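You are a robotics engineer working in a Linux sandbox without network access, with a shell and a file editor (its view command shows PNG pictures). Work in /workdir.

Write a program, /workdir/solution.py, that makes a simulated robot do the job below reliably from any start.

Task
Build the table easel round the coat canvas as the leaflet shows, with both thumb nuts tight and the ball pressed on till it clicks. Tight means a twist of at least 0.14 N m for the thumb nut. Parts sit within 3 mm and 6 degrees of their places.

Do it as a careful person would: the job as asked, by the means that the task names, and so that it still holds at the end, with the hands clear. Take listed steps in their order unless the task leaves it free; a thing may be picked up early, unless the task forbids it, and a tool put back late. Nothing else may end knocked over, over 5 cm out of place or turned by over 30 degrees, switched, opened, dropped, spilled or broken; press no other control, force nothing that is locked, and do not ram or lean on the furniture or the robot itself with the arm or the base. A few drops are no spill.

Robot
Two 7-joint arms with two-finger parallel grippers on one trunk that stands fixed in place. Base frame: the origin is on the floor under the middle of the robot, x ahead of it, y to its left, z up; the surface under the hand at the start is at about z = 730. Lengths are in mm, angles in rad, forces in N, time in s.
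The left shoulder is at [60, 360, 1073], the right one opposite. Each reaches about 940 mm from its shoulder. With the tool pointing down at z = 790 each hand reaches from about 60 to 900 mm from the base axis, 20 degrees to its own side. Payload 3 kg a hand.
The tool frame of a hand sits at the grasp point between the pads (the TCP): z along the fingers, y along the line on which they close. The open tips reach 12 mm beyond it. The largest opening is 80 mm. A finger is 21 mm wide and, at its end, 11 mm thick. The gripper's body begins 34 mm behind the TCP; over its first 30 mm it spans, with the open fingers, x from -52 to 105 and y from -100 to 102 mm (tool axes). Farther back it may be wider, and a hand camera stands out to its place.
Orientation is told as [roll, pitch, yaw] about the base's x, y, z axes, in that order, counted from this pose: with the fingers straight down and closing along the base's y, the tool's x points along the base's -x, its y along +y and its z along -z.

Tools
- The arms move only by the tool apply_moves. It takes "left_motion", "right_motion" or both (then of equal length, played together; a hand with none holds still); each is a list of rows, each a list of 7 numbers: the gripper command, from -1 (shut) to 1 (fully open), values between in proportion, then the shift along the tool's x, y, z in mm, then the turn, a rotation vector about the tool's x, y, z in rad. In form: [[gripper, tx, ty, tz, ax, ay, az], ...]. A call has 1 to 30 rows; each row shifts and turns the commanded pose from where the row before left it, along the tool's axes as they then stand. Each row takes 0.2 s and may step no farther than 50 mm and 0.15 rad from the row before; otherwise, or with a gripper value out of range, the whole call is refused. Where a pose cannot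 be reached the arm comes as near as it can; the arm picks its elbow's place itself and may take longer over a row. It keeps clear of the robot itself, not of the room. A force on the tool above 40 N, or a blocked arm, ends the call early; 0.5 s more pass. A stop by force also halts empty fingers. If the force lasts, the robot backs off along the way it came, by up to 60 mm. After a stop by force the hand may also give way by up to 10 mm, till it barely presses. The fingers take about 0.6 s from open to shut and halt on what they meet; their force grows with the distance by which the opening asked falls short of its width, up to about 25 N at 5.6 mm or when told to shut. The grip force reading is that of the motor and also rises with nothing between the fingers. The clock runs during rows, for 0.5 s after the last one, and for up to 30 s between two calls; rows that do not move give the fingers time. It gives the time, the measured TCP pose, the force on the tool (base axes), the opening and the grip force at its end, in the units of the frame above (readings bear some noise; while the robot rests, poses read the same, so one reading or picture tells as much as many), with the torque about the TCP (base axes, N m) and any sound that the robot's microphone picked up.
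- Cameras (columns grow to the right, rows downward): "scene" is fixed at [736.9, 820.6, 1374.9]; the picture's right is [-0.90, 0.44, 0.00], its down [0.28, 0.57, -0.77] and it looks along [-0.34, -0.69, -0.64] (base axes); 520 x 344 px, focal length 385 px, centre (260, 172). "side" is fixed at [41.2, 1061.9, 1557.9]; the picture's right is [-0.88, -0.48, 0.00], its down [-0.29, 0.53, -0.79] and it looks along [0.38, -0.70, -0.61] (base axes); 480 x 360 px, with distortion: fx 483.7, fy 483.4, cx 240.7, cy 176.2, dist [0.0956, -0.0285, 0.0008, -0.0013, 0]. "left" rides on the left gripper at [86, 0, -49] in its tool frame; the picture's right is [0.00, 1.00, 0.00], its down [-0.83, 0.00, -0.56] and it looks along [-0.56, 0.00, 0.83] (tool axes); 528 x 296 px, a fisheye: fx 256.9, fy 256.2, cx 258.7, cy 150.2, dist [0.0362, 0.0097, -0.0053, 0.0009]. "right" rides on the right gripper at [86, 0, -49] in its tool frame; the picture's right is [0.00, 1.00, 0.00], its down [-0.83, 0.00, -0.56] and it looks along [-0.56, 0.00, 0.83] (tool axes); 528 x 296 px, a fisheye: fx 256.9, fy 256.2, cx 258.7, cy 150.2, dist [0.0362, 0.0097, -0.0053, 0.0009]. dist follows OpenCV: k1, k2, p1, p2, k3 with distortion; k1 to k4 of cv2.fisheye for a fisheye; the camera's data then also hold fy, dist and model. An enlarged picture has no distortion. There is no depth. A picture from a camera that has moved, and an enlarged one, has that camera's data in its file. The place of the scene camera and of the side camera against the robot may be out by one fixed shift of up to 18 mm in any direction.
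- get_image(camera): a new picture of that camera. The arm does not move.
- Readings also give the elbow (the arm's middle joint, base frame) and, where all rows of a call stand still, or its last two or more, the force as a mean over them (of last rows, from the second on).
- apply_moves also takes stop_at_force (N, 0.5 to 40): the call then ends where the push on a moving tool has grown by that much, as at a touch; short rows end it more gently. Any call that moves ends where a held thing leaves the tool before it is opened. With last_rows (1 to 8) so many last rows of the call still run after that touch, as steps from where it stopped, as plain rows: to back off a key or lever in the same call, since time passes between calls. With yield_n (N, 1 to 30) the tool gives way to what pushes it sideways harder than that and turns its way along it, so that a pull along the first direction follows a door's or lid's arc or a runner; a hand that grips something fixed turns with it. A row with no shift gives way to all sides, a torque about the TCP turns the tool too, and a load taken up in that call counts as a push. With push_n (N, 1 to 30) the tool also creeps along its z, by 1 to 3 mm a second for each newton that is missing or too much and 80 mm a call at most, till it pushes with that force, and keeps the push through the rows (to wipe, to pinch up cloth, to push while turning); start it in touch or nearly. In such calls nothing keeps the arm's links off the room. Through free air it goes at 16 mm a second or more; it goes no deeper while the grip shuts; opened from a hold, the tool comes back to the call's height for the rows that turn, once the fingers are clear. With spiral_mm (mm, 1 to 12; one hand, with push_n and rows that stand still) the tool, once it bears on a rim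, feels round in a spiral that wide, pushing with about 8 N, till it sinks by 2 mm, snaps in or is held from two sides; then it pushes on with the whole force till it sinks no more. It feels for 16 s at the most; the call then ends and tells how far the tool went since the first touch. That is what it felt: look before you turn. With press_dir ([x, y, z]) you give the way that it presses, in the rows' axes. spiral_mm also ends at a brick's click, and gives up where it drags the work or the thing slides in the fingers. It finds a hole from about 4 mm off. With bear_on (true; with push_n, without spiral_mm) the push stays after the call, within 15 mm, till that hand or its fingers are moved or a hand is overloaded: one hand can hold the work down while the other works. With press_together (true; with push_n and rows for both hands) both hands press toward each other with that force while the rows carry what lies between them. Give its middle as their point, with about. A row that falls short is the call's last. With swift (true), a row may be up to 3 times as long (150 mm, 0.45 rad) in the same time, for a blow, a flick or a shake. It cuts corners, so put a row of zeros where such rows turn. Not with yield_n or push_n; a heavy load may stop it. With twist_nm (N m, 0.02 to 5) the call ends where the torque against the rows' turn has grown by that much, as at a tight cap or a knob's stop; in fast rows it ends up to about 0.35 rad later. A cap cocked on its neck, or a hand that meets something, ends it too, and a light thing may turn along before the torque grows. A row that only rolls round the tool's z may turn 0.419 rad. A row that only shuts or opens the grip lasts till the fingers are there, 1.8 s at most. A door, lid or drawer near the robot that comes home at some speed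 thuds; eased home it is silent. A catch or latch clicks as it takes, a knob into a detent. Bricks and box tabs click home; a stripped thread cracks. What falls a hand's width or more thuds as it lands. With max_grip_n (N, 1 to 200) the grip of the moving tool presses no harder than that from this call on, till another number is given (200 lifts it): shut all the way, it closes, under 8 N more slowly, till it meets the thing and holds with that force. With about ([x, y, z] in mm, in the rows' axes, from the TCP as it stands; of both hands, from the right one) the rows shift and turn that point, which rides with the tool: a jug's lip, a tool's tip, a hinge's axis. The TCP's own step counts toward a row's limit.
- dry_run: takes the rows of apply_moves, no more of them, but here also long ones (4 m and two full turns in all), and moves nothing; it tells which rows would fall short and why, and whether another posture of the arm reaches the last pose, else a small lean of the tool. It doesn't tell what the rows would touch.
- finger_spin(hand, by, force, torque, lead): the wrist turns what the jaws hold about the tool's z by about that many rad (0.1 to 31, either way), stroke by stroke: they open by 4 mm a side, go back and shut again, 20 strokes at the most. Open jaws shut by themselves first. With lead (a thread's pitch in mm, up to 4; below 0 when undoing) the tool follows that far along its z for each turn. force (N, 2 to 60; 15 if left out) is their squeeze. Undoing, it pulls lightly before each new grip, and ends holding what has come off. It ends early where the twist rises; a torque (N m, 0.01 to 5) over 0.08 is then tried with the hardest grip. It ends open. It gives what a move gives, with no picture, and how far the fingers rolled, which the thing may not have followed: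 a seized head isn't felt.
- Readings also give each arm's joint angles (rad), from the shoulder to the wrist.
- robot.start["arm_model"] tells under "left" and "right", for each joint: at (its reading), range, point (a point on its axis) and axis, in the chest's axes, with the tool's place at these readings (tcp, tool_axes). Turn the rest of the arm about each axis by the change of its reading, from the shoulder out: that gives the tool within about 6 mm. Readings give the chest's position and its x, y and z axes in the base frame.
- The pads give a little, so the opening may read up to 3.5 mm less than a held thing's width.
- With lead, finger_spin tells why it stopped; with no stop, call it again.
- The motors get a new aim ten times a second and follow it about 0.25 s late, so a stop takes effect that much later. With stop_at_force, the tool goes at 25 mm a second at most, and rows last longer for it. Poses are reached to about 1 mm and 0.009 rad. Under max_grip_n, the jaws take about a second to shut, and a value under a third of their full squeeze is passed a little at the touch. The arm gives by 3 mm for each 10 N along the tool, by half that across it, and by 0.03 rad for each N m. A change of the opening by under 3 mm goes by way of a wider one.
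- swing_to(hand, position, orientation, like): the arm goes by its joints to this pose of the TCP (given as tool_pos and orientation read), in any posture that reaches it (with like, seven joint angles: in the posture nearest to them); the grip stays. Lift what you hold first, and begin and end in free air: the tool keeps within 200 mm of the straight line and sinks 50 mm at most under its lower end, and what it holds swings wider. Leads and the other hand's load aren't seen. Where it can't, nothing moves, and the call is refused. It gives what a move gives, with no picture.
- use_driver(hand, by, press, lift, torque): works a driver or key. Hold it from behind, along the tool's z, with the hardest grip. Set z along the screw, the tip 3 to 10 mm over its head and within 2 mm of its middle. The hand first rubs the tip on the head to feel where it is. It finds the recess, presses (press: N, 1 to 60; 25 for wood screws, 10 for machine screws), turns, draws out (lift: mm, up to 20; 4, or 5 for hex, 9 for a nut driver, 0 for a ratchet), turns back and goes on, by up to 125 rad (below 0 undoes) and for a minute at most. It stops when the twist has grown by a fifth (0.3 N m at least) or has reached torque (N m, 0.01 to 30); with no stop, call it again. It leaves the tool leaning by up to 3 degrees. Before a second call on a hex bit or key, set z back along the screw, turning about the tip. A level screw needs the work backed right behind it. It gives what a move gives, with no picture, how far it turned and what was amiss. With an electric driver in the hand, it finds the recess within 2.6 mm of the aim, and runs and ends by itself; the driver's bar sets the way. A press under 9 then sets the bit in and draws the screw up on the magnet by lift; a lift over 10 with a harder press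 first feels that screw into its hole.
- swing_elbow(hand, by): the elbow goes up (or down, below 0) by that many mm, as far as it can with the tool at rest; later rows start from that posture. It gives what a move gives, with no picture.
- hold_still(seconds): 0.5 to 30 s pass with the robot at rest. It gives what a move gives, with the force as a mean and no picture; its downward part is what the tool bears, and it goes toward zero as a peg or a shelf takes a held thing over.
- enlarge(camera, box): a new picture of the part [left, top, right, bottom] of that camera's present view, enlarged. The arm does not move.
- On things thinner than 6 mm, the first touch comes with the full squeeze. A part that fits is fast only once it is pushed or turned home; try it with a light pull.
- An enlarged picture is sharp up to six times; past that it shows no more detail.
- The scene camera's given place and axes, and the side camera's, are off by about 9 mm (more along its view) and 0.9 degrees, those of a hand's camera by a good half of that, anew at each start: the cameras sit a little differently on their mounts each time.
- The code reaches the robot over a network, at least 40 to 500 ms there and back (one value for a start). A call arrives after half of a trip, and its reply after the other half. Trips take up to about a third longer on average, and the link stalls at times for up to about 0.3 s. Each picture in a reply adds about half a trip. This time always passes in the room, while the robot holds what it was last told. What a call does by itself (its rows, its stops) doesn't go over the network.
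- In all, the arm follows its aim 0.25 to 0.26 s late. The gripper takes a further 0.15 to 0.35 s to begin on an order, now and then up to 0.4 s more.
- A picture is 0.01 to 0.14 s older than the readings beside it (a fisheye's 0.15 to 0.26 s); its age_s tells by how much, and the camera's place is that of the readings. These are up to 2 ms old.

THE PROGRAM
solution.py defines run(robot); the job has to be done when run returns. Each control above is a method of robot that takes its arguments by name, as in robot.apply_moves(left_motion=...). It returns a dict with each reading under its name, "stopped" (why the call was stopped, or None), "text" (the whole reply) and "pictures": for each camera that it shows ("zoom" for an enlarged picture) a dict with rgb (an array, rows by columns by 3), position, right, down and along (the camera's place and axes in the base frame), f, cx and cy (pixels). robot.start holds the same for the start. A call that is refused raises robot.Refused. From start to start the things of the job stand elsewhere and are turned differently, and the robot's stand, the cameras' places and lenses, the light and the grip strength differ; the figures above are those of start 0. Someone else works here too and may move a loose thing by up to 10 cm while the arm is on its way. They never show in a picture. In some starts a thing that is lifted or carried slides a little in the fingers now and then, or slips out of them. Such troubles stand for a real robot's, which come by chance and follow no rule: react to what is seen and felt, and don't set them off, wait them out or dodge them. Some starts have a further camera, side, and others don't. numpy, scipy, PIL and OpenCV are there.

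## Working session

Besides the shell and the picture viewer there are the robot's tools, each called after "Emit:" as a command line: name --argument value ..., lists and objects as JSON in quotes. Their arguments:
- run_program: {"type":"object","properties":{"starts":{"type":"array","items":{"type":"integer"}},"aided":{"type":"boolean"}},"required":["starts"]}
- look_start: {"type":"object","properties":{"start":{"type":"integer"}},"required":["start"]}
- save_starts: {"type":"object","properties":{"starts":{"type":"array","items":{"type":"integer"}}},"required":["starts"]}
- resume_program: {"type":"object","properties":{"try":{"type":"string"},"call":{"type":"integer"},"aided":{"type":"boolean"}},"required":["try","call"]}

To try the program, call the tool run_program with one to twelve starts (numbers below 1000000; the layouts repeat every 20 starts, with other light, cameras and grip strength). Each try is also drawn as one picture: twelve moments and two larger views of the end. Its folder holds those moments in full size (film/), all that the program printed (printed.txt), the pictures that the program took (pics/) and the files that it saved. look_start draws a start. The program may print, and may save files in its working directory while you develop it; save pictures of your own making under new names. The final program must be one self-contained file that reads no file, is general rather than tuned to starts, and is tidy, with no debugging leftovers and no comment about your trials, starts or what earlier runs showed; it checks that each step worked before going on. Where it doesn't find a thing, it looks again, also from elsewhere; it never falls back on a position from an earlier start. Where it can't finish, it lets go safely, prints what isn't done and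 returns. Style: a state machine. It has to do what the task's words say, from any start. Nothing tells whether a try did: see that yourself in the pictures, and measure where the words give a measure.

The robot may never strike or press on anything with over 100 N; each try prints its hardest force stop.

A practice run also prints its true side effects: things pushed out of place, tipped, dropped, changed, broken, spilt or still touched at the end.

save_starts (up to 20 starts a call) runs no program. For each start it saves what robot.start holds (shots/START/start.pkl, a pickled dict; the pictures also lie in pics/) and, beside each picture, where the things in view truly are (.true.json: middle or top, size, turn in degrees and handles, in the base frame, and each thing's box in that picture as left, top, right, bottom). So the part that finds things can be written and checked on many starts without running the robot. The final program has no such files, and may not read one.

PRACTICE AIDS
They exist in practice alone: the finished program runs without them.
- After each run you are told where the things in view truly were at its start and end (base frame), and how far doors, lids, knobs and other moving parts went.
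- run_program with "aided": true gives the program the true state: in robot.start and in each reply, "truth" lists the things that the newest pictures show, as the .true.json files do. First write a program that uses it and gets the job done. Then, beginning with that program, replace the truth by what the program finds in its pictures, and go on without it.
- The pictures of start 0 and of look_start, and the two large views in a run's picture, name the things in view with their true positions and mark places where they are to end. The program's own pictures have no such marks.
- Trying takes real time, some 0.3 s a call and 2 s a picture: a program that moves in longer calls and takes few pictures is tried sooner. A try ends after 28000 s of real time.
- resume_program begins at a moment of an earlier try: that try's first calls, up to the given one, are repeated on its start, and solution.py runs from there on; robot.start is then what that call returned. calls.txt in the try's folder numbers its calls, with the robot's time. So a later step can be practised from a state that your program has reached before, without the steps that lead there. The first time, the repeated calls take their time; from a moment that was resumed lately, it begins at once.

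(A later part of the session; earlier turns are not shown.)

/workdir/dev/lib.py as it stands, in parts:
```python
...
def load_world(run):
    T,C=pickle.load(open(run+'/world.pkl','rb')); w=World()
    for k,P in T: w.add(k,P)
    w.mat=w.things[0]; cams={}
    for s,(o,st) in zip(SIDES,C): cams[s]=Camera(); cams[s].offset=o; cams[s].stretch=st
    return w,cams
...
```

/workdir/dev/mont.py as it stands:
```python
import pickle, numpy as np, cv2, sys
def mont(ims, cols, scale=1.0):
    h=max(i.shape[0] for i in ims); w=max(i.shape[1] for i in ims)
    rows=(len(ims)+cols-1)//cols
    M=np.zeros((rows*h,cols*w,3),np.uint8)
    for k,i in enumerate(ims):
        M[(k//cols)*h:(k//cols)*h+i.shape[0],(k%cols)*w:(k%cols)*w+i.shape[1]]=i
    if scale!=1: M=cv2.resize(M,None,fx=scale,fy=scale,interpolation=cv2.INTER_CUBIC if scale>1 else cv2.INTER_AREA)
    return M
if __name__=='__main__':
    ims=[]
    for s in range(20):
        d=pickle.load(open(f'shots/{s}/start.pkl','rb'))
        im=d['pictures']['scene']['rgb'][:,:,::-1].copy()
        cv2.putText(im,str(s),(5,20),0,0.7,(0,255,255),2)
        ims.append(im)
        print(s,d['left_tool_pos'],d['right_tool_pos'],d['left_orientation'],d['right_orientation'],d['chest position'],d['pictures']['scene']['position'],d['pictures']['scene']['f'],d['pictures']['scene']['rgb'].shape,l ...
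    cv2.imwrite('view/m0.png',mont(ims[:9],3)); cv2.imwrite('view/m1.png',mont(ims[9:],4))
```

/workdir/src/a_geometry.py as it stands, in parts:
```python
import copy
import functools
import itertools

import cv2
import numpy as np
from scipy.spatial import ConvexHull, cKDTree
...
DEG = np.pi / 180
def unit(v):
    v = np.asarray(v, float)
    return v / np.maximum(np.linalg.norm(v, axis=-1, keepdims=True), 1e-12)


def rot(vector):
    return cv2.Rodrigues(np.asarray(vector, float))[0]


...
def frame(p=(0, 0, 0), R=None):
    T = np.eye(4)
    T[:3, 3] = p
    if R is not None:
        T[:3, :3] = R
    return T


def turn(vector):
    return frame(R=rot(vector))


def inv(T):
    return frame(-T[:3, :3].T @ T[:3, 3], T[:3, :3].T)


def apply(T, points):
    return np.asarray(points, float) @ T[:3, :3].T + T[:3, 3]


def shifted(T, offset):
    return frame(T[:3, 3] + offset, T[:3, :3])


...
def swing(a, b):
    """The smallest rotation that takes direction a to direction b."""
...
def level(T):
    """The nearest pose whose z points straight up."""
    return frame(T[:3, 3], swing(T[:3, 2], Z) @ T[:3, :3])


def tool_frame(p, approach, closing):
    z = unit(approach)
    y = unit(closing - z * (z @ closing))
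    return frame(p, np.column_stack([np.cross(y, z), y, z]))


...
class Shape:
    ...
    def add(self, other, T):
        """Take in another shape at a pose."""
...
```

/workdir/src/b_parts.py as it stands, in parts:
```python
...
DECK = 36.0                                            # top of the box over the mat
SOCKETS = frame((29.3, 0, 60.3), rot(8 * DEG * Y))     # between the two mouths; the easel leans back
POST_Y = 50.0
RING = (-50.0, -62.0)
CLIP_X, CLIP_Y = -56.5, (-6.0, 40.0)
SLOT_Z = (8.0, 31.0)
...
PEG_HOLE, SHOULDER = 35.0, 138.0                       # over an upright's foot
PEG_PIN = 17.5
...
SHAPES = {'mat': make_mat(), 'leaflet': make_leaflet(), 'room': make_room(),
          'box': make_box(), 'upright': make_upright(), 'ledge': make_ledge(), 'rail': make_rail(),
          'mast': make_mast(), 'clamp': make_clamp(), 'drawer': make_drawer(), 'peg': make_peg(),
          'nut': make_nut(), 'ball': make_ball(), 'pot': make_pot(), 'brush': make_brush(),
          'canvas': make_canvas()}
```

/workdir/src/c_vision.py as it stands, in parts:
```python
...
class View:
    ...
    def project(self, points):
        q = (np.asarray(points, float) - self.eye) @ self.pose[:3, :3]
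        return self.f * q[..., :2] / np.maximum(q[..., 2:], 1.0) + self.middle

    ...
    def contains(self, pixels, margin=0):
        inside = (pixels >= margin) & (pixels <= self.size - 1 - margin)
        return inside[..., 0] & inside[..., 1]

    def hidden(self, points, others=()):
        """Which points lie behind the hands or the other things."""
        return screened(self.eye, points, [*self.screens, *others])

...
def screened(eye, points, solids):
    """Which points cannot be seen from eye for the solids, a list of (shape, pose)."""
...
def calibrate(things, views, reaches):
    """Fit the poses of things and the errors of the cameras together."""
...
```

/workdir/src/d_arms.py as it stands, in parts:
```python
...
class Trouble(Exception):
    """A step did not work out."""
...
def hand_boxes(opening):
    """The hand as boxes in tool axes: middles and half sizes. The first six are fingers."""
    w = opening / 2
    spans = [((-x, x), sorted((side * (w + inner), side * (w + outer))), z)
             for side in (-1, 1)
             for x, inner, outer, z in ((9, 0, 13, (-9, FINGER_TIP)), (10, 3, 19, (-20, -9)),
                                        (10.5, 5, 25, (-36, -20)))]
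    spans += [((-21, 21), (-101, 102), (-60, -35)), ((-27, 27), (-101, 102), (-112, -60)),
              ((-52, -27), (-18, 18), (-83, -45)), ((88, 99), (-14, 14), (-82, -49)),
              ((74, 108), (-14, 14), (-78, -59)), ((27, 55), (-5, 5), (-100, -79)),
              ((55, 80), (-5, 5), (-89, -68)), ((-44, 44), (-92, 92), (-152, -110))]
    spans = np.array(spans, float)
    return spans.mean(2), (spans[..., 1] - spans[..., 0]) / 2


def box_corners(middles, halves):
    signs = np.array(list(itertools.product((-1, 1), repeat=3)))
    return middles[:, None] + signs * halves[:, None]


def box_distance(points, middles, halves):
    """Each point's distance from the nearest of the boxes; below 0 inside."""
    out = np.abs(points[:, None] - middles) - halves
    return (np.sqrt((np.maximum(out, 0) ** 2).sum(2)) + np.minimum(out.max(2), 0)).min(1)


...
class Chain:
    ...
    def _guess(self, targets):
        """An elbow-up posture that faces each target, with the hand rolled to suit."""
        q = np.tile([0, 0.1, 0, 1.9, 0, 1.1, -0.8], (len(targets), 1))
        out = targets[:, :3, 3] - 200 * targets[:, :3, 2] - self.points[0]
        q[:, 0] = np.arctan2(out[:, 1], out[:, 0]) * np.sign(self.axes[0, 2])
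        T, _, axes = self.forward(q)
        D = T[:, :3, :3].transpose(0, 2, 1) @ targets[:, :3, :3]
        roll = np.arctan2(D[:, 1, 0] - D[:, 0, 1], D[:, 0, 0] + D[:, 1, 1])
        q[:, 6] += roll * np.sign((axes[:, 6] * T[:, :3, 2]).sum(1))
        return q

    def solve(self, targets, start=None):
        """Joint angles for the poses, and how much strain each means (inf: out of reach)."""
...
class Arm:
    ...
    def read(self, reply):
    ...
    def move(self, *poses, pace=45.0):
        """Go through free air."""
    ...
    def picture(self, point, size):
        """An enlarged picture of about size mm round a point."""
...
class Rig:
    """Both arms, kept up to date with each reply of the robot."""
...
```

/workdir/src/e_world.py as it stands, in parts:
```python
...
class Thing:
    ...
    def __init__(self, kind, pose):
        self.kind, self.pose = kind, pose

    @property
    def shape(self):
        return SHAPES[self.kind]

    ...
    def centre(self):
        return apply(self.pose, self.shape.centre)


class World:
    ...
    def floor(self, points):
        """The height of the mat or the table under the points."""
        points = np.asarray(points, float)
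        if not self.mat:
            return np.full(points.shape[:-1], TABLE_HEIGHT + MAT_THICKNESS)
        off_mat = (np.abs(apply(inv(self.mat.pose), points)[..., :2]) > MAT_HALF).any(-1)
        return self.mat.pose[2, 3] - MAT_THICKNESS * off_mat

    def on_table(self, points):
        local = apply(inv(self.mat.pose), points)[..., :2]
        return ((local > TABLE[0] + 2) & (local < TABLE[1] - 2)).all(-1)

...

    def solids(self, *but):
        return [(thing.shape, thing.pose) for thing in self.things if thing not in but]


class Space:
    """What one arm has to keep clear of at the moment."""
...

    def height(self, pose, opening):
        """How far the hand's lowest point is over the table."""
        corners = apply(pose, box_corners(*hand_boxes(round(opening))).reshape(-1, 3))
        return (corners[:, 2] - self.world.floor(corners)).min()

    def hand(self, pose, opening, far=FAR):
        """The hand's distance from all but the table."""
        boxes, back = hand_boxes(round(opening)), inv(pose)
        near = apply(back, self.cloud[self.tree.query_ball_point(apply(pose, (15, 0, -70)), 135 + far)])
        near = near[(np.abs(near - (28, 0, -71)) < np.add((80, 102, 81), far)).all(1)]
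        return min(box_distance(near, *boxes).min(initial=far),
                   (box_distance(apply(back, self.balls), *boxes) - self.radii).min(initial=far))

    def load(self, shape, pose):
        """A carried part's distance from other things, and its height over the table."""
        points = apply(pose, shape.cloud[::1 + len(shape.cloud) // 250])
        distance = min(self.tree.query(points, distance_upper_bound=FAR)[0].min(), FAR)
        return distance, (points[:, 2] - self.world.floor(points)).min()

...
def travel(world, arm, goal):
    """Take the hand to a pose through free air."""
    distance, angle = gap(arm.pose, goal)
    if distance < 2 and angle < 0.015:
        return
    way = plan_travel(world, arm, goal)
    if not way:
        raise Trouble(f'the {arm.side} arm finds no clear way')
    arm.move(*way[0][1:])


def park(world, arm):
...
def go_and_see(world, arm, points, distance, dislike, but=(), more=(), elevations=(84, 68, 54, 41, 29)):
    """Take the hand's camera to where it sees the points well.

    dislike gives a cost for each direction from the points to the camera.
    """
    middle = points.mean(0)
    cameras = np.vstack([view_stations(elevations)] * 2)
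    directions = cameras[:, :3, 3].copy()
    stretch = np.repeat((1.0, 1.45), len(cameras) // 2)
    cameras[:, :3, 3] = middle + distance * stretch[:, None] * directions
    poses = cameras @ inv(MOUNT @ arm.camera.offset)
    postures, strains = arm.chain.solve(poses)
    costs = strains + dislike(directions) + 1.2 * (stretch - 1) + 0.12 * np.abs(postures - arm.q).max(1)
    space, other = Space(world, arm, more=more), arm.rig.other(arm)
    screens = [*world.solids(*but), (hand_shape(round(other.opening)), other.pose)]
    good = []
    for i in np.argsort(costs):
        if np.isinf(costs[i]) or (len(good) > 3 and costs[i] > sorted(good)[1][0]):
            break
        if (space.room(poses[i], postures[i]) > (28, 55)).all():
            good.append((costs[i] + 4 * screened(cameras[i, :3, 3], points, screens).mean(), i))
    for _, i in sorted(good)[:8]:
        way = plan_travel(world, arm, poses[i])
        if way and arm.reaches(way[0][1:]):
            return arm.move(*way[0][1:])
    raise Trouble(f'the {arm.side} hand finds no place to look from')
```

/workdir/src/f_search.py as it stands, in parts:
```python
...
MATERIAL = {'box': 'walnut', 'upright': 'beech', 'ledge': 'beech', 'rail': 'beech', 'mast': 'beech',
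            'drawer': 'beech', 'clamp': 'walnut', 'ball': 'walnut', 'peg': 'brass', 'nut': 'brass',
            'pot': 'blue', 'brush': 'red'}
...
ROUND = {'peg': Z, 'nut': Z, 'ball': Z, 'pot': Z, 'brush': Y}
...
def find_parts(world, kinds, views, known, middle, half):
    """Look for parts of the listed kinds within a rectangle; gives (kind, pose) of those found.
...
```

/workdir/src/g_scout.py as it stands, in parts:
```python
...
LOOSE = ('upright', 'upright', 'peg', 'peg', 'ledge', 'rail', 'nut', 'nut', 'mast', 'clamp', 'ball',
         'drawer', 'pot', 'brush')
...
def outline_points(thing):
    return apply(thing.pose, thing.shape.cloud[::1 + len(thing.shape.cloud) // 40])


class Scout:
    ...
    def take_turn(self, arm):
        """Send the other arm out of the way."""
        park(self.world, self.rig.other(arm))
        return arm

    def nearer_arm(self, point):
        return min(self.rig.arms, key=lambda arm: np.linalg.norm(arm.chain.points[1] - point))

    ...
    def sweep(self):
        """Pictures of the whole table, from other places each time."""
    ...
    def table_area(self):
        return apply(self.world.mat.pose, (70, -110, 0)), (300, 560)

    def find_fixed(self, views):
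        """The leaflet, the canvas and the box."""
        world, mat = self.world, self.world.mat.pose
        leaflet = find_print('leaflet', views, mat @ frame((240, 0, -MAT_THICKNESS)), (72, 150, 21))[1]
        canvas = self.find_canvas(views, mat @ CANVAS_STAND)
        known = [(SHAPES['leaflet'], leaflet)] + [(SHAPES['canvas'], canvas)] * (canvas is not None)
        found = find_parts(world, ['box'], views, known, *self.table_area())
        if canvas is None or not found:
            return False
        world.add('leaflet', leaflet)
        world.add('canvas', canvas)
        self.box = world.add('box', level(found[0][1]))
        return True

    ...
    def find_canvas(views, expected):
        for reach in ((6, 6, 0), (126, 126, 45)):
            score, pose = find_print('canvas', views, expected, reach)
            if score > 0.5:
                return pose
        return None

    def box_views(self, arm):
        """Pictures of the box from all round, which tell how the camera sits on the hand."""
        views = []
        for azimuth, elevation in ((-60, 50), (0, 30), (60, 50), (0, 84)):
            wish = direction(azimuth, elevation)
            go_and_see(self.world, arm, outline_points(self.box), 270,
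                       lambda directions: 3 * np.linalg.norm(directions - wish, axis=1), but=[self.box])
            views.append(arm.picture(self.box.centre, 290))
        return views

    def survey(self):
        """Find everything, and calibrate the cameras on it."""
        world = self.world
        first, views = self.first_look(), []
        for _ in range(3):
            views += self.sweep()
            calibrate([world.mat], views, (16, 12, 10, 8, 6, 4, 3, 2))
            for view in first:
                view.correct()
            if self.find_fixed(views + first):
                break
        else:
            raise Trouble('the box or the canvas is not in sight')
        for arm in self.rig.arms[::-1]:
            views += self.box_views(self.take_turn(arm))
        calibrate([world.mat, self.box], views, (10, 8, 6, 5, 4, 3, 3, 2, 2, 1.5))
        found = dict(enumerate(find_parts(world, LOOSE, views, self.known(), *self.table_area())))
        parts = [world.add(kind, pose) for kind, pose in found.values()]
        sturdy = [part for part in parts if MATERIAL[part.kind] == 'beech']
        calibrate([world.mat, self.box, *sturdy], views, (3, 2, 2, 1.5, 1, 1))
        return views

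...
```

View /workdir/view/leaf.png

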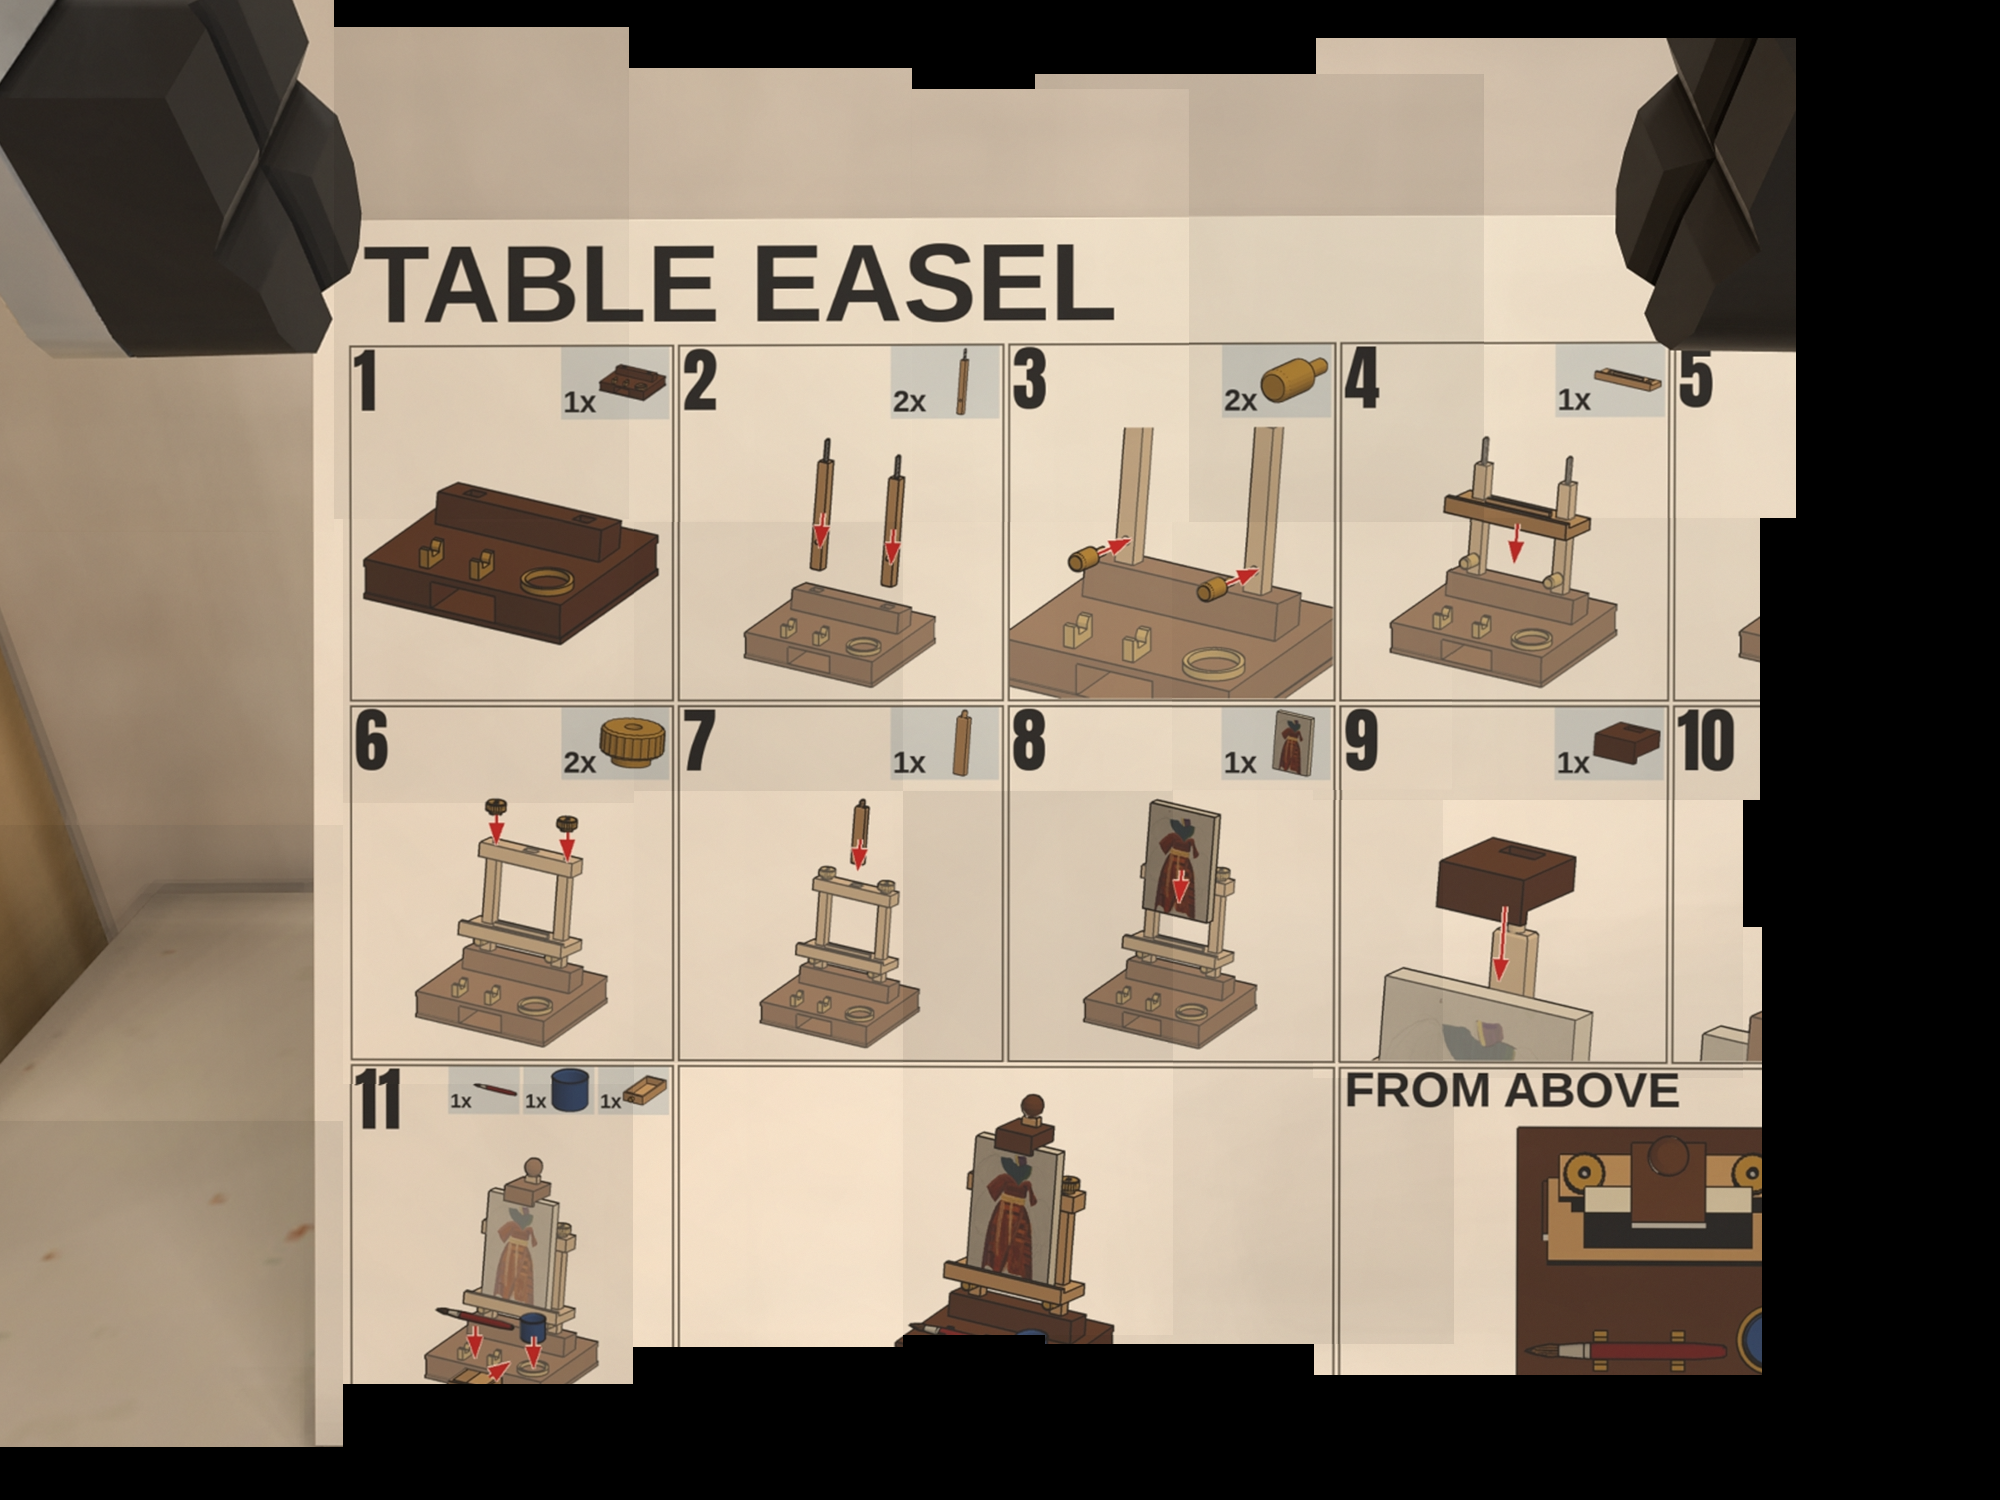

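```bash
cd /workdir && python3 - <<'E'
s=open('src/g_scout.py').read()
i=s.index("        found = dict(enumerate(")
s=s[:i]+'''        self.add_found(views, *self.table_area())
        sturdy = [part for part in world.loose() if MATERIAL[part.kind] == 'beech']
        calibrate([world.mat, self.box, *sturdy], views, (3, 2, 2, 1.5, 1, 1))
        self.search_blind_spots(views)

    def known(self, *but):
        """The solids that hide or explain parts of a picture."""
        return [(thing.shape, thing.pose) for thing in self.world.things
                if thing not in but and thing.kind not in ('mat', 'room')]

    def missing(self):
        return list((Counter(LOOSE) - Counter(thing.kind for thing in self.world.things)).elements())

    def add_found(self, views, middle, half):
        for kind, pose in find_parts(self.world, self.missing(), views, self.known(), middle, half):
            self.world.add(kind, pose)

    def search_blind_spots(self, views):
        """While parts are missing, look at the places that the views show worst."""
        world, (middle, half) = self.world, self.table_area()
        spots = middle + [(x, y, 0) for x in range(-half[0], half[0], 20) for y in range(-half[1], half[1], 20)]
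        reach = np.min([np.linalg.norm(spots - arm.chain.points[1], axis=1) for arm in self.rig.arms], 0)
        spots = spots[world.on_table(spots) & (reach < 900)] + 6 * Z
        spots = spots[~screened(middle + 1e5 * Z, spots, self.known())]
        shown = np.linalg.norm(spots - self.box.centre, axis=1) / 400
        for _ in range(4):
            if not self.missing():
                return
            for view in views:
                seen = view.contains(view.project(spots), 10) & ~view.hidden(spots, self.known())
                shown += seen * unit(view.eye - spots)[:, 2] ** 2
            patch = np.linalg.norm(spots - spots[shown.argmin()], axis=1) < 80
            shown[patch] += 1.5
            views = self.look_round(spots[patch], 300, 260)
            self.add_found(views, spots[patch].mean(0), (130, 130))

    def look_round(self, points, size, distance, but=()):
        """Two pictures of some points, from well separated directions if the hand gets there."""
        views, middle = [], points.mean(0)
        arm = self.take_turn(self.nearer_arm(middle))

        def dislike(directions):
            cost = 0.4 * np.abs(directions[:, 2] - (0.9 if views else 0.62))
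            return cost + sum(5 * np.maximum(directions @ unit(view.eye - middle) - 0.62, 0) for view in views)

        for _ in range(2):
            if go_and_see(self.world, arm, points, distance, dislike, but, elevations=(84, 68, 54, 41)):
                views.append(arm.picture(middle, size))
        return views

    def inspect(self, part):
        """Look closely at a loose part and renew its pose; gives the views, or None if it is gone."""
        radius = part.shape.radius
        views = self.look_round(outline_points(part), 2 * radius + 50, max(170, 2.6 * radius), [part])
        if part.kind == 'canvas':
            pose = self.find_canvas(views, part.pose)
            found = [] if pose is None else [('canvas', pose)]
        else:
            kinds = ['peg', 'nut'] if MATERIAL[part.kind] == 'brass' else [part.kind]
            found = find_parts(self.world, kinds, views, self.known(part), part.centre, (radius + 30,) * 2)
        if not found:
            return None
        before = part.centre
        part.kind, part.pose = found[0]
        return views if np.linalg.norm(part.centre - before) < 15 else self.inspect(part)

    def look_for(self, part):
        """Forget where a part was, and search round that place."""
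        self.world.things.remove(part)
        middle = np.r_[part.centre[:2], self.world.floor(part.centre)]
        patch = middle + [(x, y, 10) for x in range(-90, 91, 45) for y in range(-90, 91, 45)]
        self.add_found(self.look_round(patch, 420, 330), middle, (190, 190))

    def find(self, kind, near):
        """A loose part of a kind, freshly seen, with the views of it."""
        for _ in range(6):
            parts = [part for part in self.world.loose() if part.kind == kind]
            if not parts:
                views = self.sweep()
                self.add_found(views, *self.table_area())
                self.search_blind_spots(views)
                continue
            part = min(parts, key=lambda part: np.linalg.norm(part.centre - near))
            views = self.inspect(part)
            if not views:
                self.look_for(part)
            elif part.kind == kind:
                return part, views
        raise Trouble(f'no {kind} is in sight')
'''
s=s.replace("""            go_and_see(self.world, arm, outline_points(self.box), 270,
                       lambda directions: 3 * np.linalg.norm(directions - wish, axis=1), but=[self.box])
            views.append(arm.picture(self.box.centre, 290))""","""            if go_and_see(self.world, arm, outline_points(self.box), 270,
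                          lambda directions: 3 * np.linalg.norm(directions - wish, axis=1), but=[self.box]):
                views.append(arm.picture(self.box.centre, 290))""")
s=s.replace("        self.box = world.add('box', level(found[0][1]))","        self.box = world.add('box', level(found[0][1]))")
open('src/g_scout.py','w').write(s)

s=open('src/a_geometry.py').read()
s=s.replace("import copy\nimport functools\nimport itertools\n","import copy\nimport enum\nimport functools\nimport itertools\nfrom collections import Counter, namedtuple\n")
open('src/a_geometry.py','w').write(s)

s=open('src/e_world.py').read()
s=s.replace("""        self.kind, self.pose = kind, pose

    @property
    def shape""","""        self.kind, self.pose = kind, pose
        self.built_in = kind in ('mat', 'room', 'leaflet', 'box')

    @property
    def shape""")
s=s.replace("""    def solids(self, *but):""","""    def loose(self):
        return [thing for thing in self.things if not thing.built_in]

    def solids(self, *but):""")
s=s.replace("""    def height(self, pose, opening):
        \"\"\"How far the hand's lowest point is over the table.\"\"\"
        corners = apply(pose, box_corners(*hand_boxes(round(opening))).reshape(-1, 3))
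        return (corners[:, 2] - self.world.floor(corners)).min()
""","""    def height(self, poses, opening):
        \"\"\"How far the hand's lowest point is over the table, for one pose or many.\"\"\"
        corners = box_corners(*hand_boxes(round(opening))).reshape(-1, 3)
        corners = corners @ np.swapaxes(poses[..., :3, :3], -1, -2) + poses[..., None, :3, 3]
        return (corners[..., 2] - self.world.floor(corners)).min(-1)
""")
s=s.replace("""        near = apply(back, self.cloud[self.tree.query_ball_point(apply(pose, (15, 0, -70)), 135 + far)])
        near = near[(np.abs(near - (28, 0, -71)) < np.add((80, 102, 81), far)).all(1)]
""","""        near = self.cloud
        for axis, middle, half in ((2, -71, 83), (0, 28, 80), (1, 0, 102)):
            near = near[np.abs(near @ back[axis, :3] + back[axis, 3] - middle) < half + far]
        near = apply(back, near)
""")
s=s.replace('''    """Take the hand's camera to where it sees the points well.

    dislike gives''','''    """Take the hand's camera to where it sees the points well; tells whether it got there.

    dislike gives''')
s=s.replace("""            return arm.move(*way[0][1:])
    raise Trouble(f'the {arm.side} hand finds no place to look from')""","""            arm.move(*way[0][1:])
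            return True
    return False""")
open('src/e_world.py','w').write(s)

s=open('src/d_arms.py').read()
s=s.replace("""((27, 55), (-5, 5), (-100, -79)),
              ((55, 80), (-5, 5), (-89, -68)), ((-44, 44), (-92, 92), (-152, -110))]""","""((27, 45), (-5, 5), (-100, -84)),
              ((45, 62), (-5, 5), (-93, -76)), ((62, 80), (-5, 5), (-85, -68)),
              ((-44, 44), (-92, 92), (-152, -110))]""")
s=s.replace("""        q[:, 6] += roll * np.sign((axes[:, 6] * T[:, :3, 2]).sum(1))
""","""        q[:, 6] += roll * np.sign((axes[:, 6] * T[:, :3, 2]).sum(1))
        q[:, 6] = (q[:, 6] + np.pi) % (2 * np.pi) - np.pi
""")
open('src/d_arms.py','w').write(s)
E
cat > src/h_grips.py <<'E'
# ---------------------------------------------------------------------------
# Choosing how to hold a part
# ---------------------------------------------------------------------------

Grip = namedtuple('Grip', 'pose width cost')           # pose: the tool's, in the part's axes

# The line on which the fingers may close, the part's width there, and points between the pads.
GRIP_SITES = {
    'upright': [(axis, 14, [(0, 0, z) for z in (85, 110, 50)]) for axis in (X, Y)],
    'mast': [(axis, width, [(0, 0, z) for z in (52, 72, 25)]) for axis, width in ((X, 10), (Y, 18))],
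    'ledge': [(X, 51, [(-12.5, y, 9) for y in (12.5, -12.5, 45, -45)]),
              (Z, 16.7, [(-22, y, 8.3) for y in (25, -25)]), (Z, 12, [(2, y, 6) for y in (25, -25)])],
    'rail': [(X, 26, [(0, y, 9) for y in (0, 35, -35)]), (Z, 18, [(0, y, 9) for y in (25, -25)])],
    'clamp': [(Y, 44, [(-13, 0, 8)]), (X, 48, [(-13, 0, 8)]), (Z, 16, [(-19, y, 8) for y in (10, -10)])],
    'canvas': [(X, 16, [(0, y, 138) for y in (25, -25, 34, -34)])],
    'drawer': [(Y, 56, [(x, 0, 12) for x in (40, 60, 95)]), (Z, 22, [(40, y, 11) for y in (26, -26)])],
    'peg': [(Y, 12.7, [(0, 0, z) for z in (31, 25)])],
    'nut': [(Y, 23.4, [(0, 0, 9)])],
    'ball': [(Y, 23.8, [(0, 0, 11.8)])],
    'pot': [(Y, 34.4, [(0, 0, 20)])],
    'brush': [(X, 10, [(0, -7, 0)])]}
STROKE = 60.0              # how far the open hand comes straight up to a part


def symmetries(kind):
    """The turns that leave a part looking and fitting the same."""
    count = 24 if kind in ROUND else 2 if kind in ('upright', 'mast', 'rail') else 1
    return np.array([turn(2 * np.pi * i / count * ROUND.get(kind, Z)) for i in range(count)])


@functools.lru_cache(maxsize=None)
def grips(kind):
    """All ways to hold a part in which the hand touches it with the pads alone."""
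    shape, found = SHAPES[kind], []
    for closing, width, points in GRIP_SITES[kind]:
        boxes = hand_boxes(round(width + 6))
        straight = X if closing is Z else -Z
        flips = (1,) if len(symmetries(kind)) > 1 and closing is not Z else (1, -1)
        for point, back, tilt, flip in itertools.product(points, (0, 3.5, 7), range(-180, 180, 10), flips):
            approach = rot(tilt * DEG * closing) @ straight
            pose = tool_frame(point - back * approach, approach, flip * closing)
            inside = apply(inv(pose), shape.cloud[::1 + len(shape.cloud) // 1200])
            if all(box_distance(inside + out * Z, *boxes).min() > 1.5 for out in (0, 20)):
                lever = np.linalg.norm(point - shape.centre)
                found.append(Grip(pose, width, 0.012 * lever + 0.018 * back ** 2 + 0.15 * abs(np.sin(2 * tilt * DEG))))
    return found


class Berth:
    """How well each of some grips suits one arm, at a place where a part is taken or left.

    way lists the part's poses from that place outward.
    """

    def __init__(self, world, arm, part, way, choices, turns, openings):
        self.space, self.arm = Space(world, arm, but=[part], alone=True), arm
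        self.way, self.choices, self.turns, self.openings = np.array(way), choices, turns, openings
        tools = way[0] @ turns @ np.array([grip.pose for grip in choices])[:, None]
        widths = np.array([grip.width for grip in choices])[:, None] + np.zeros(len(turns))
        usable = tools[..., 2, 2] < 0.3
        for width in np.unique(widths):
            these = usable & (widths == width)
            usable[these] = self.space.height(tools[these], width + openings[-1]) > 1.2
        self.strains, self.postures = np.full(usable.shape, np.inf), np.zeros((*usable.shape, 7))
        if usable.any():
            self.postures[usable], self.strains[usable] = arm.chain.solve(tools[usable])
        self.hopes = self.strains.min(1)
        self.rated = {}

    def rate(self, i, j):
        """The cost of grip i with the part's turn j, and how wide to open the fingers."""
        grip, space = self.choices[i], self.space
        carried = self.way @ self.turns[j] @ grip.pose
        stroke = [carried[0] @ frame(-out * Z) for out in (0, 12, 30, STROKE)]
        room = min(space.hand(carried[0], grip.width, 8), space.height(carried[0], grip.width) + 2)
        for pose in carried[1:] if room > 1.2 else ():
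            room = min(room, space.hand(pose, grip.width, 8))
        if room <= 1.2:
            return np.inf, None
        options = []
        for extra in self.openings:
            free = min(room, space.height(stroke[0], grip.width + extra) + 2,
                       *(space.hand(pose, grip.width + extra, 8) for pose in stroke))
            options.append((0.04 * (8 - free) ** 2 + 0.05 * (self.openings[0] - extra) if free > 1.2 else np.inf,
                            min(grip.width + extra, 80)))
            if free >= room:
                break
        cost, opening = min(options)
        if np.isinf(cost):
            return np.inf, None
        postures, strains = self.arm.chain.solve(np.array([carried[0], carried[-1], stroke[-1]]), self.postures[i, j])
        if min(map(space.links, postures)) < 10:
            return np.inf, None
        return cost + max(strains.max(), self.strains[i, j]), opening

    def best(self, i):
        """Cost, tool pose and opening for grip i."""
        if i not in self.rated:
            best = np.inf, None, None
            for j in np.argsort(self.strains[i]):
                if self.strains[i, j] + 0.05 >= best[0]:
                    break
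                cost, opening = self.rate(i, j)
                if cost < best[0]:
                    best = cost, self.way[0] @ self.turns[j] @ self.choices[i].pose, opening
            self.rated[i] = best
        return self.rated[i]


def take_berth(world, arm, part, choices):
    way = [shifted(part.pose, lift * Z) for lift in (0, 15, 35, 60)]
    return Berth(world, arm, part, way, choices, symmetries(part.kind), (16, 11, 7))


def leave_berth(world, arm, part, way, choices):
    return Berth(world, arm, part, way, choices, symmetries(part.kind), (10, 6))


Pick = namedtuple('Pick', 'cost arm grip tool opening')


def plan_pick(world, arms, part, way, choices):
    """The best way for one hand to take a part and put it in its place, or None."""
    best = None
    for arm in arms:
        take = take_berth(world, arm, part, choices)
        usable = np.flatnonzero(np.isfinite(take.hopes))
        if not len(usable):
            continue
        leave = leave_berth(world, arm, part, way, [choices[i] for i in usable])
        own = np.array([choices[i].cost for i in usable])
        hopes = own + take.hopes[usable] + leave.hopes
        for k in np.argsort(hopes):
            limit = best.cost if best else np.inf
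            if hopes[k] + 0.1 >= limit:
                break
            cost, tool, opening = take.best(usable[k])
            if own[k] + cost + leave.hopes[k] < limit and own[k] + cost + leave.best(k)[0] < limit:
                best = Pick(own[k] + cost + leave.best(k)[0], arm, choices[usable[k]], tool, opening)
    return best
E
cat > src/i_steps.py <<'E'
# ---------------------------------------------------------------------------
# The leaflet's steps
# ---------------------------------------------------------------------------

SOCKET_DEPTH, MAST_DEPTH = 23.0, 13.0
LEDGE_LEVEL = PEG_HOLE + 6.35
RAIL_TOP = SHOULDER + 18
HOVER = 16.0               # how far from its hole a part waits while it is lined up


def on_easel(x, y, z, R=None):
    """A pose in the box's axes; x, y and z count along the leaning easel, from between the uprights' feet."""
    return SOCKETS @ frame((x, y, z - SOCKET_DEPTH), R)


# place: the part's pose in the box's axes; on: the earlier steps' parts that it fits to;
# way: its offsets from that place, in its own axes, from where it enters outward.
Step = namedtuple('Step', 'name kind place on way')
SIDE_Y = {'right': -POST_Y, 'left': POST_Y}
UPRIGHTS = ['right upright', 'left upright']
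STEPS = [
    *[Step(f'{side} upright', 'upright', on_easel(0, y, 0), ['box'], [SOCKET_DEPTH * Z]) for side, y in SIDE_Y.items()],
    *[Step(f'{side} peg', 'peg', on_easel(PEG_PIN - 7, y, PEG_HOLE, swing(Z, -X)), [f'{side} upright'], [PEG_PIN * Z])
      for side, y in SIDE_Y.items()],
    Step('ledge', 'ledge', on_easel(0, 0, LEDGE_LEVEL), UPRIGHTS, [(SHOULDER - LEDGE_LEVEL) * Z, (166 - LEDGE_LEVEL) * Z]),
    Step('head rail', 'rail', on_easel(0, 0, SHOULDER), UPRIGHTS, [28 * Z]),
    *[Step(f'{side} thumb nut', 'nut', on_easel(0, y, RAIL_TOP), ['head rail'], [10 * Z]) for side, y in SIDE_Y.items()],
    Step('mast', 'mast', on_easel(0, 0, RAIL_TOP - MAST_DEPTH), ['head rail'], [MAST_DEPTH * Z]),
    Step('canvas', 'canvas', on_easel(-22.5, 0, LEDGE_LEVEL + 12), ['ledge'], [5 * Z, 11 * Z, 11 * Z - 8 * X]),
    Step('clamp', 'clamp', on_easel(0, 0, LEDGE_LEVEL + 162), ['mast'], [28 * Z, 38 * Z]),
    Step('ball', 'ball', on_easel(0, 0, RAIL_TOP - MAST_DEPTH + 88), ['mast'], [10 * Z]),
    Step('drawer', 'drawer', frame((-77.5, 0, SLOT_Z[0] + 0.5)), ['box'], [-118.5 * X]),
    Step('pot', 'pot', frame((*RING, DECK)), ['box'], [6 * Z]),
    Step('brush', 'brush', frame((CLIP_X, 24.4, DECK + 14)), ['box'], [7 * Z])]
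# How far short of its place the hand may let a part go.
LET_GO = {'ledge': 6.0, 'drawer': 62.0, 'brush': 2.0}


def way_in(step, place):
    """A part's poses from where the hand lets it go out to where it waits."""
    stops = [LET_GO.get(step.kind, 0) * unit(step.way[0]), *step.way]
    stops.append(stops[-1] + HOVER * unit(stops[-1] - stops[-2]))
    offsets = [stops[0]]
    for a, b in zip(stops, stops[1:]):
        offsets += list(np.linspace(a, b, int(np.linalg.norm(b - a) / 18) + 2)[1:])
    return [place @ frame(offset) for offset in offsets]


def grips_for(kind):
    """The grips with which a part can be built in: a nut has to be held along its thread."""
    return [grip for grip in grips(kind) if kind != 'nut' or grip.pose[2, 2] < -0.999]
E
cat > dev/t_plan.py <<'E'
exec(open('/workdir/dev/lib.py').read())
cv2.setNumThreads(1)
class FakeRobot:
    def __init__(s,st): s.start=pickle.load(open(f'/workdir/shots/{st}/start.pkl','rb'))
for s in map(int,sys.argv[1:]):
    w,cams=load_world(f'runs/009_start{s}'); rig=Rig(FakeRobot(s)); box=[t for t in w.things if t.kind=='box'][0]
    print('start',s,box.pose[:3,3])
    for st in STEPS:
        parts=[t for t in w.loose() if t.kind==st.kind]; place=box.pose@st.place
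        if not parts: print('  no',st.kind); continue
        part=min(parts,key=lambda t:np.linalg.norm(t.centre-place[:3,3])); t0=time.time(); G=grips_for(st.kind); t1=time.time()
        p=plan_pick(w,rig.arms,part,way_in(st,place),G)
        if p:
            L=leave_berth(w,p.arm,part,way_in(st,place),[p.grip]).best(0)
            print(f'  {st.name:16s} {len(G):4d} {t1-t0:.1f}+{time.time()-t1:.1f}s {p.arm.side[0]} cost {p.cost:.2f} (leave {L[0]:.2f}) at',p.grip.pose[:3,3].round(0),'pick z',p.tool[:3,2].round(1),'x',p.tool[:3,0].round(1),'place z',L[1][:3,2].round(1),'x',L[1][:3,0].round(1),p.opening-p.grip.width)
        else: print(f'  {st.name:16s} {len(G)} {time.time()-t1:.1f}s NONE',part.pose[:3,2])
        part.pose=place; part.built_in=True
E
python3 dev/t_plan.py 4 10
```

```text
start 4 [687.35  79.76 737.82]
  right upright     308 1.3+0.4s l cost 0.27 (leave 0.21) at [ 0.  0. 85.] pick z [ 0.  0. -1.] x [ 0. -1. -0.] place z [ 0. -1. -0.] x [0.1 0.  1. ] 16
  left upright      308 0.0+0.4s l cost 0.30 (leave 0.19) at [ 0.  0. 85.] pick z [ 0.  0. -1.] x [ 0. -1. -0.] place z [ 0. -1. -0.] x [0.1 0.  1. ] 16
  right peg        216 2.2s NONE [-0.92  0.4  -0.01]
  left peg          216 0.0+12.3s r cost 1.43 (leave 0.92) at [ 2.  0. 34.] pick z [-0.6 -0.2 -0.8] x [-0.7 -0.2  0.6] place z [ 0.7  0.  -0.7] x [-0.7 -0.  -0.7] 16.0
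  ledge            721 2.6s NONE [-0.01 -0.    1.  ]
  head rail         400 1.5+0.4s l cost 0.63 (leave 0.00) at [ 0.  0. 12.] pick z [ 0.  0. -1.] x [0. 1. 0.] place z [-0.1 -0.  -1. ] x [-0.  1.  0.] 16
  right thumb nut  3 0.1s NONE [ 0.19 -0.27  0.94]
  left thumb nut   3 0.2s NONE [0.05 0.   1.  ]
  mast              451 0.9+0.4s l cost 0.31 (leave 0.14) at [ 0.  0. 52.] pick z [ 0.   0.4 -0.9] x [-0.   0.9  0.4] place z [-0.  -0.9 -0.3] x [-0.1  0.3 -0.9] 16
  canvas            356 2.6+1.4s r cost 0.98 (leave 0.01) at [  0. -34. 138.] pick z [-0.   0.3 -0.9] x [ 0.  -0.9 -0.3] place z [-0.1  0.3 -0.9] x [-0.  -0.9 -0.3] 16
  clamp             588 1.4+0.4s r cost 3.77 (leave 1.18) at [-13.  -3.  14.] pick z [ 0.3 -0.4 -0.9] x [ 0.6 -0.6  0.5] place z [-0.1  0.5 -0.9] x [0.1 0.9 0.5] 16
  ball             108 0.4s NONE [ 0.57 -0.21 -0.79]
  drawer            488 2.6+0.7s l cost 0.38 (leave 0.00) at [40.  0. 16.] pick z [-0. -0. -1.] x [ 1.   0.1 -0. ] place z [ 0.  0. -1.] x [-1. -0. -0.] 16
  pot               108 0.2+14.7s l cost 0.56 (leave 0.15) at [-1.  0. 23.] pick z [ 0.2  0.1 -1. ] x [-0.7 -0.7 -0.2] place z [ 0.2  0.  -1. ] x [-1.  -0.3 -0.2] 16.0
  brush            62 6.8s NONE [0.   0.02 1.  ]
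start 10 [687.55  80.81 738.05]
  right upright     308 0.0+1.0s l cost 0.62 (leave 0.21) at [ 0.  0. 85.] pick z [ 0.  0. -1.] x [ 0. -1. -0.] place z [ 0. -1. -0.] x [0.1 0.  1. ] 11
  left upright      308 0.0+0.4s l cost 0.37 (leave 0.19) at [ 0.  0. 85.] pick z [ 0.  0. -1.] x [ 0. -1. -0.] place z [ 0. -1. -0.] x [0.1 0.  1. ] 16
  right peg         216 0.0+16.2s r cost 1.57 (leave 0.40) at [ 5.  0. 35.] pick z [-0.6 -0.6 -0.6] x [-0.4 -0.4  0.8] place z [ 0.5  0.  -0.8] x [-0.8 -0.  -0.5] 16.0
  no peg
  ledge            721 2.2s NONE [-0.01 -0.    1.  ]
  head rail         400 0.0+0.3s l cost 0.91 (leave 0.00) at [ 0.  0. 12.] pick z [ 0.  0. -1.] x [-0.2  1.   0. ] place z [-0.1 -0.  -1. ] x [-0.  1.  0.] 16
  right thumb nut     3 0.0+1.4s l cost 1.55 (leave 0.56) at [ 0.  0. 16.] pick z [-0.1 -0.1 -1. ] x [ 0.6  0.8 -0.1] place z [-0.1 -0.  -1. ] x [-0.  1.  0.] 16.0
  left thumb nut   3 0.1s NONE [ 0.   -0.28  0.96]
  mast              451 0.0+1.1s l cost 1.17 (leave 0.14) at [ 0.  3. 53.] pick z [ 0.   0.3 -0.9] x [-0.   0.9  0.3] place z [-0.  -0.9 -0.3] x [-0.1  0.3 -0.9] 16
  canvas            356 0.0+1.5s r cost 0.98 (leave 0.01) at [  0. -34. 138.] pick z [-0.   0.3 -0.9] x [ 0.  -0.9 -0.3] place z [-0.1  0.3 -0.9] x [-0.  -0.9 -0.3] 16
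  clamp             588 0.0+0.6s l cost 2.42 (leave 0.90) at [-13.   0.  15.] pick z [-0.   0.1 -1. ] x [-1.  -0.1  0. ] place z [-0.1 -0.  -1. ] x [ 0. -1. -0.] 16
  ball              108 0.0+2.2s l cost 0.85 (leave 0.04) at [-2.  0. 15.] pick z [ 0.1  0.  -1. ] x [ 0.6 -0.8  0. ] place z [-0.1 -0.5 -0.9] x [-0.1  0.9 -0.5] 15.999999999999996
  drawer           488 4.4s NONE [-0.02 -0.09  1.  ]
  pot               108 0.0+11.1s r cost 0.48 (leave 0.15) at [-1.  0. 23.] pick z [-0.1 -0.1 -1. ] x [ 0.9  0.5 -0.1] place z [ 0.2  0.  -1. ] x [-1.  -0.3 -0.2] 16.0
  brush            62 6.0s NONE [0.   0.01 1.  ]
```

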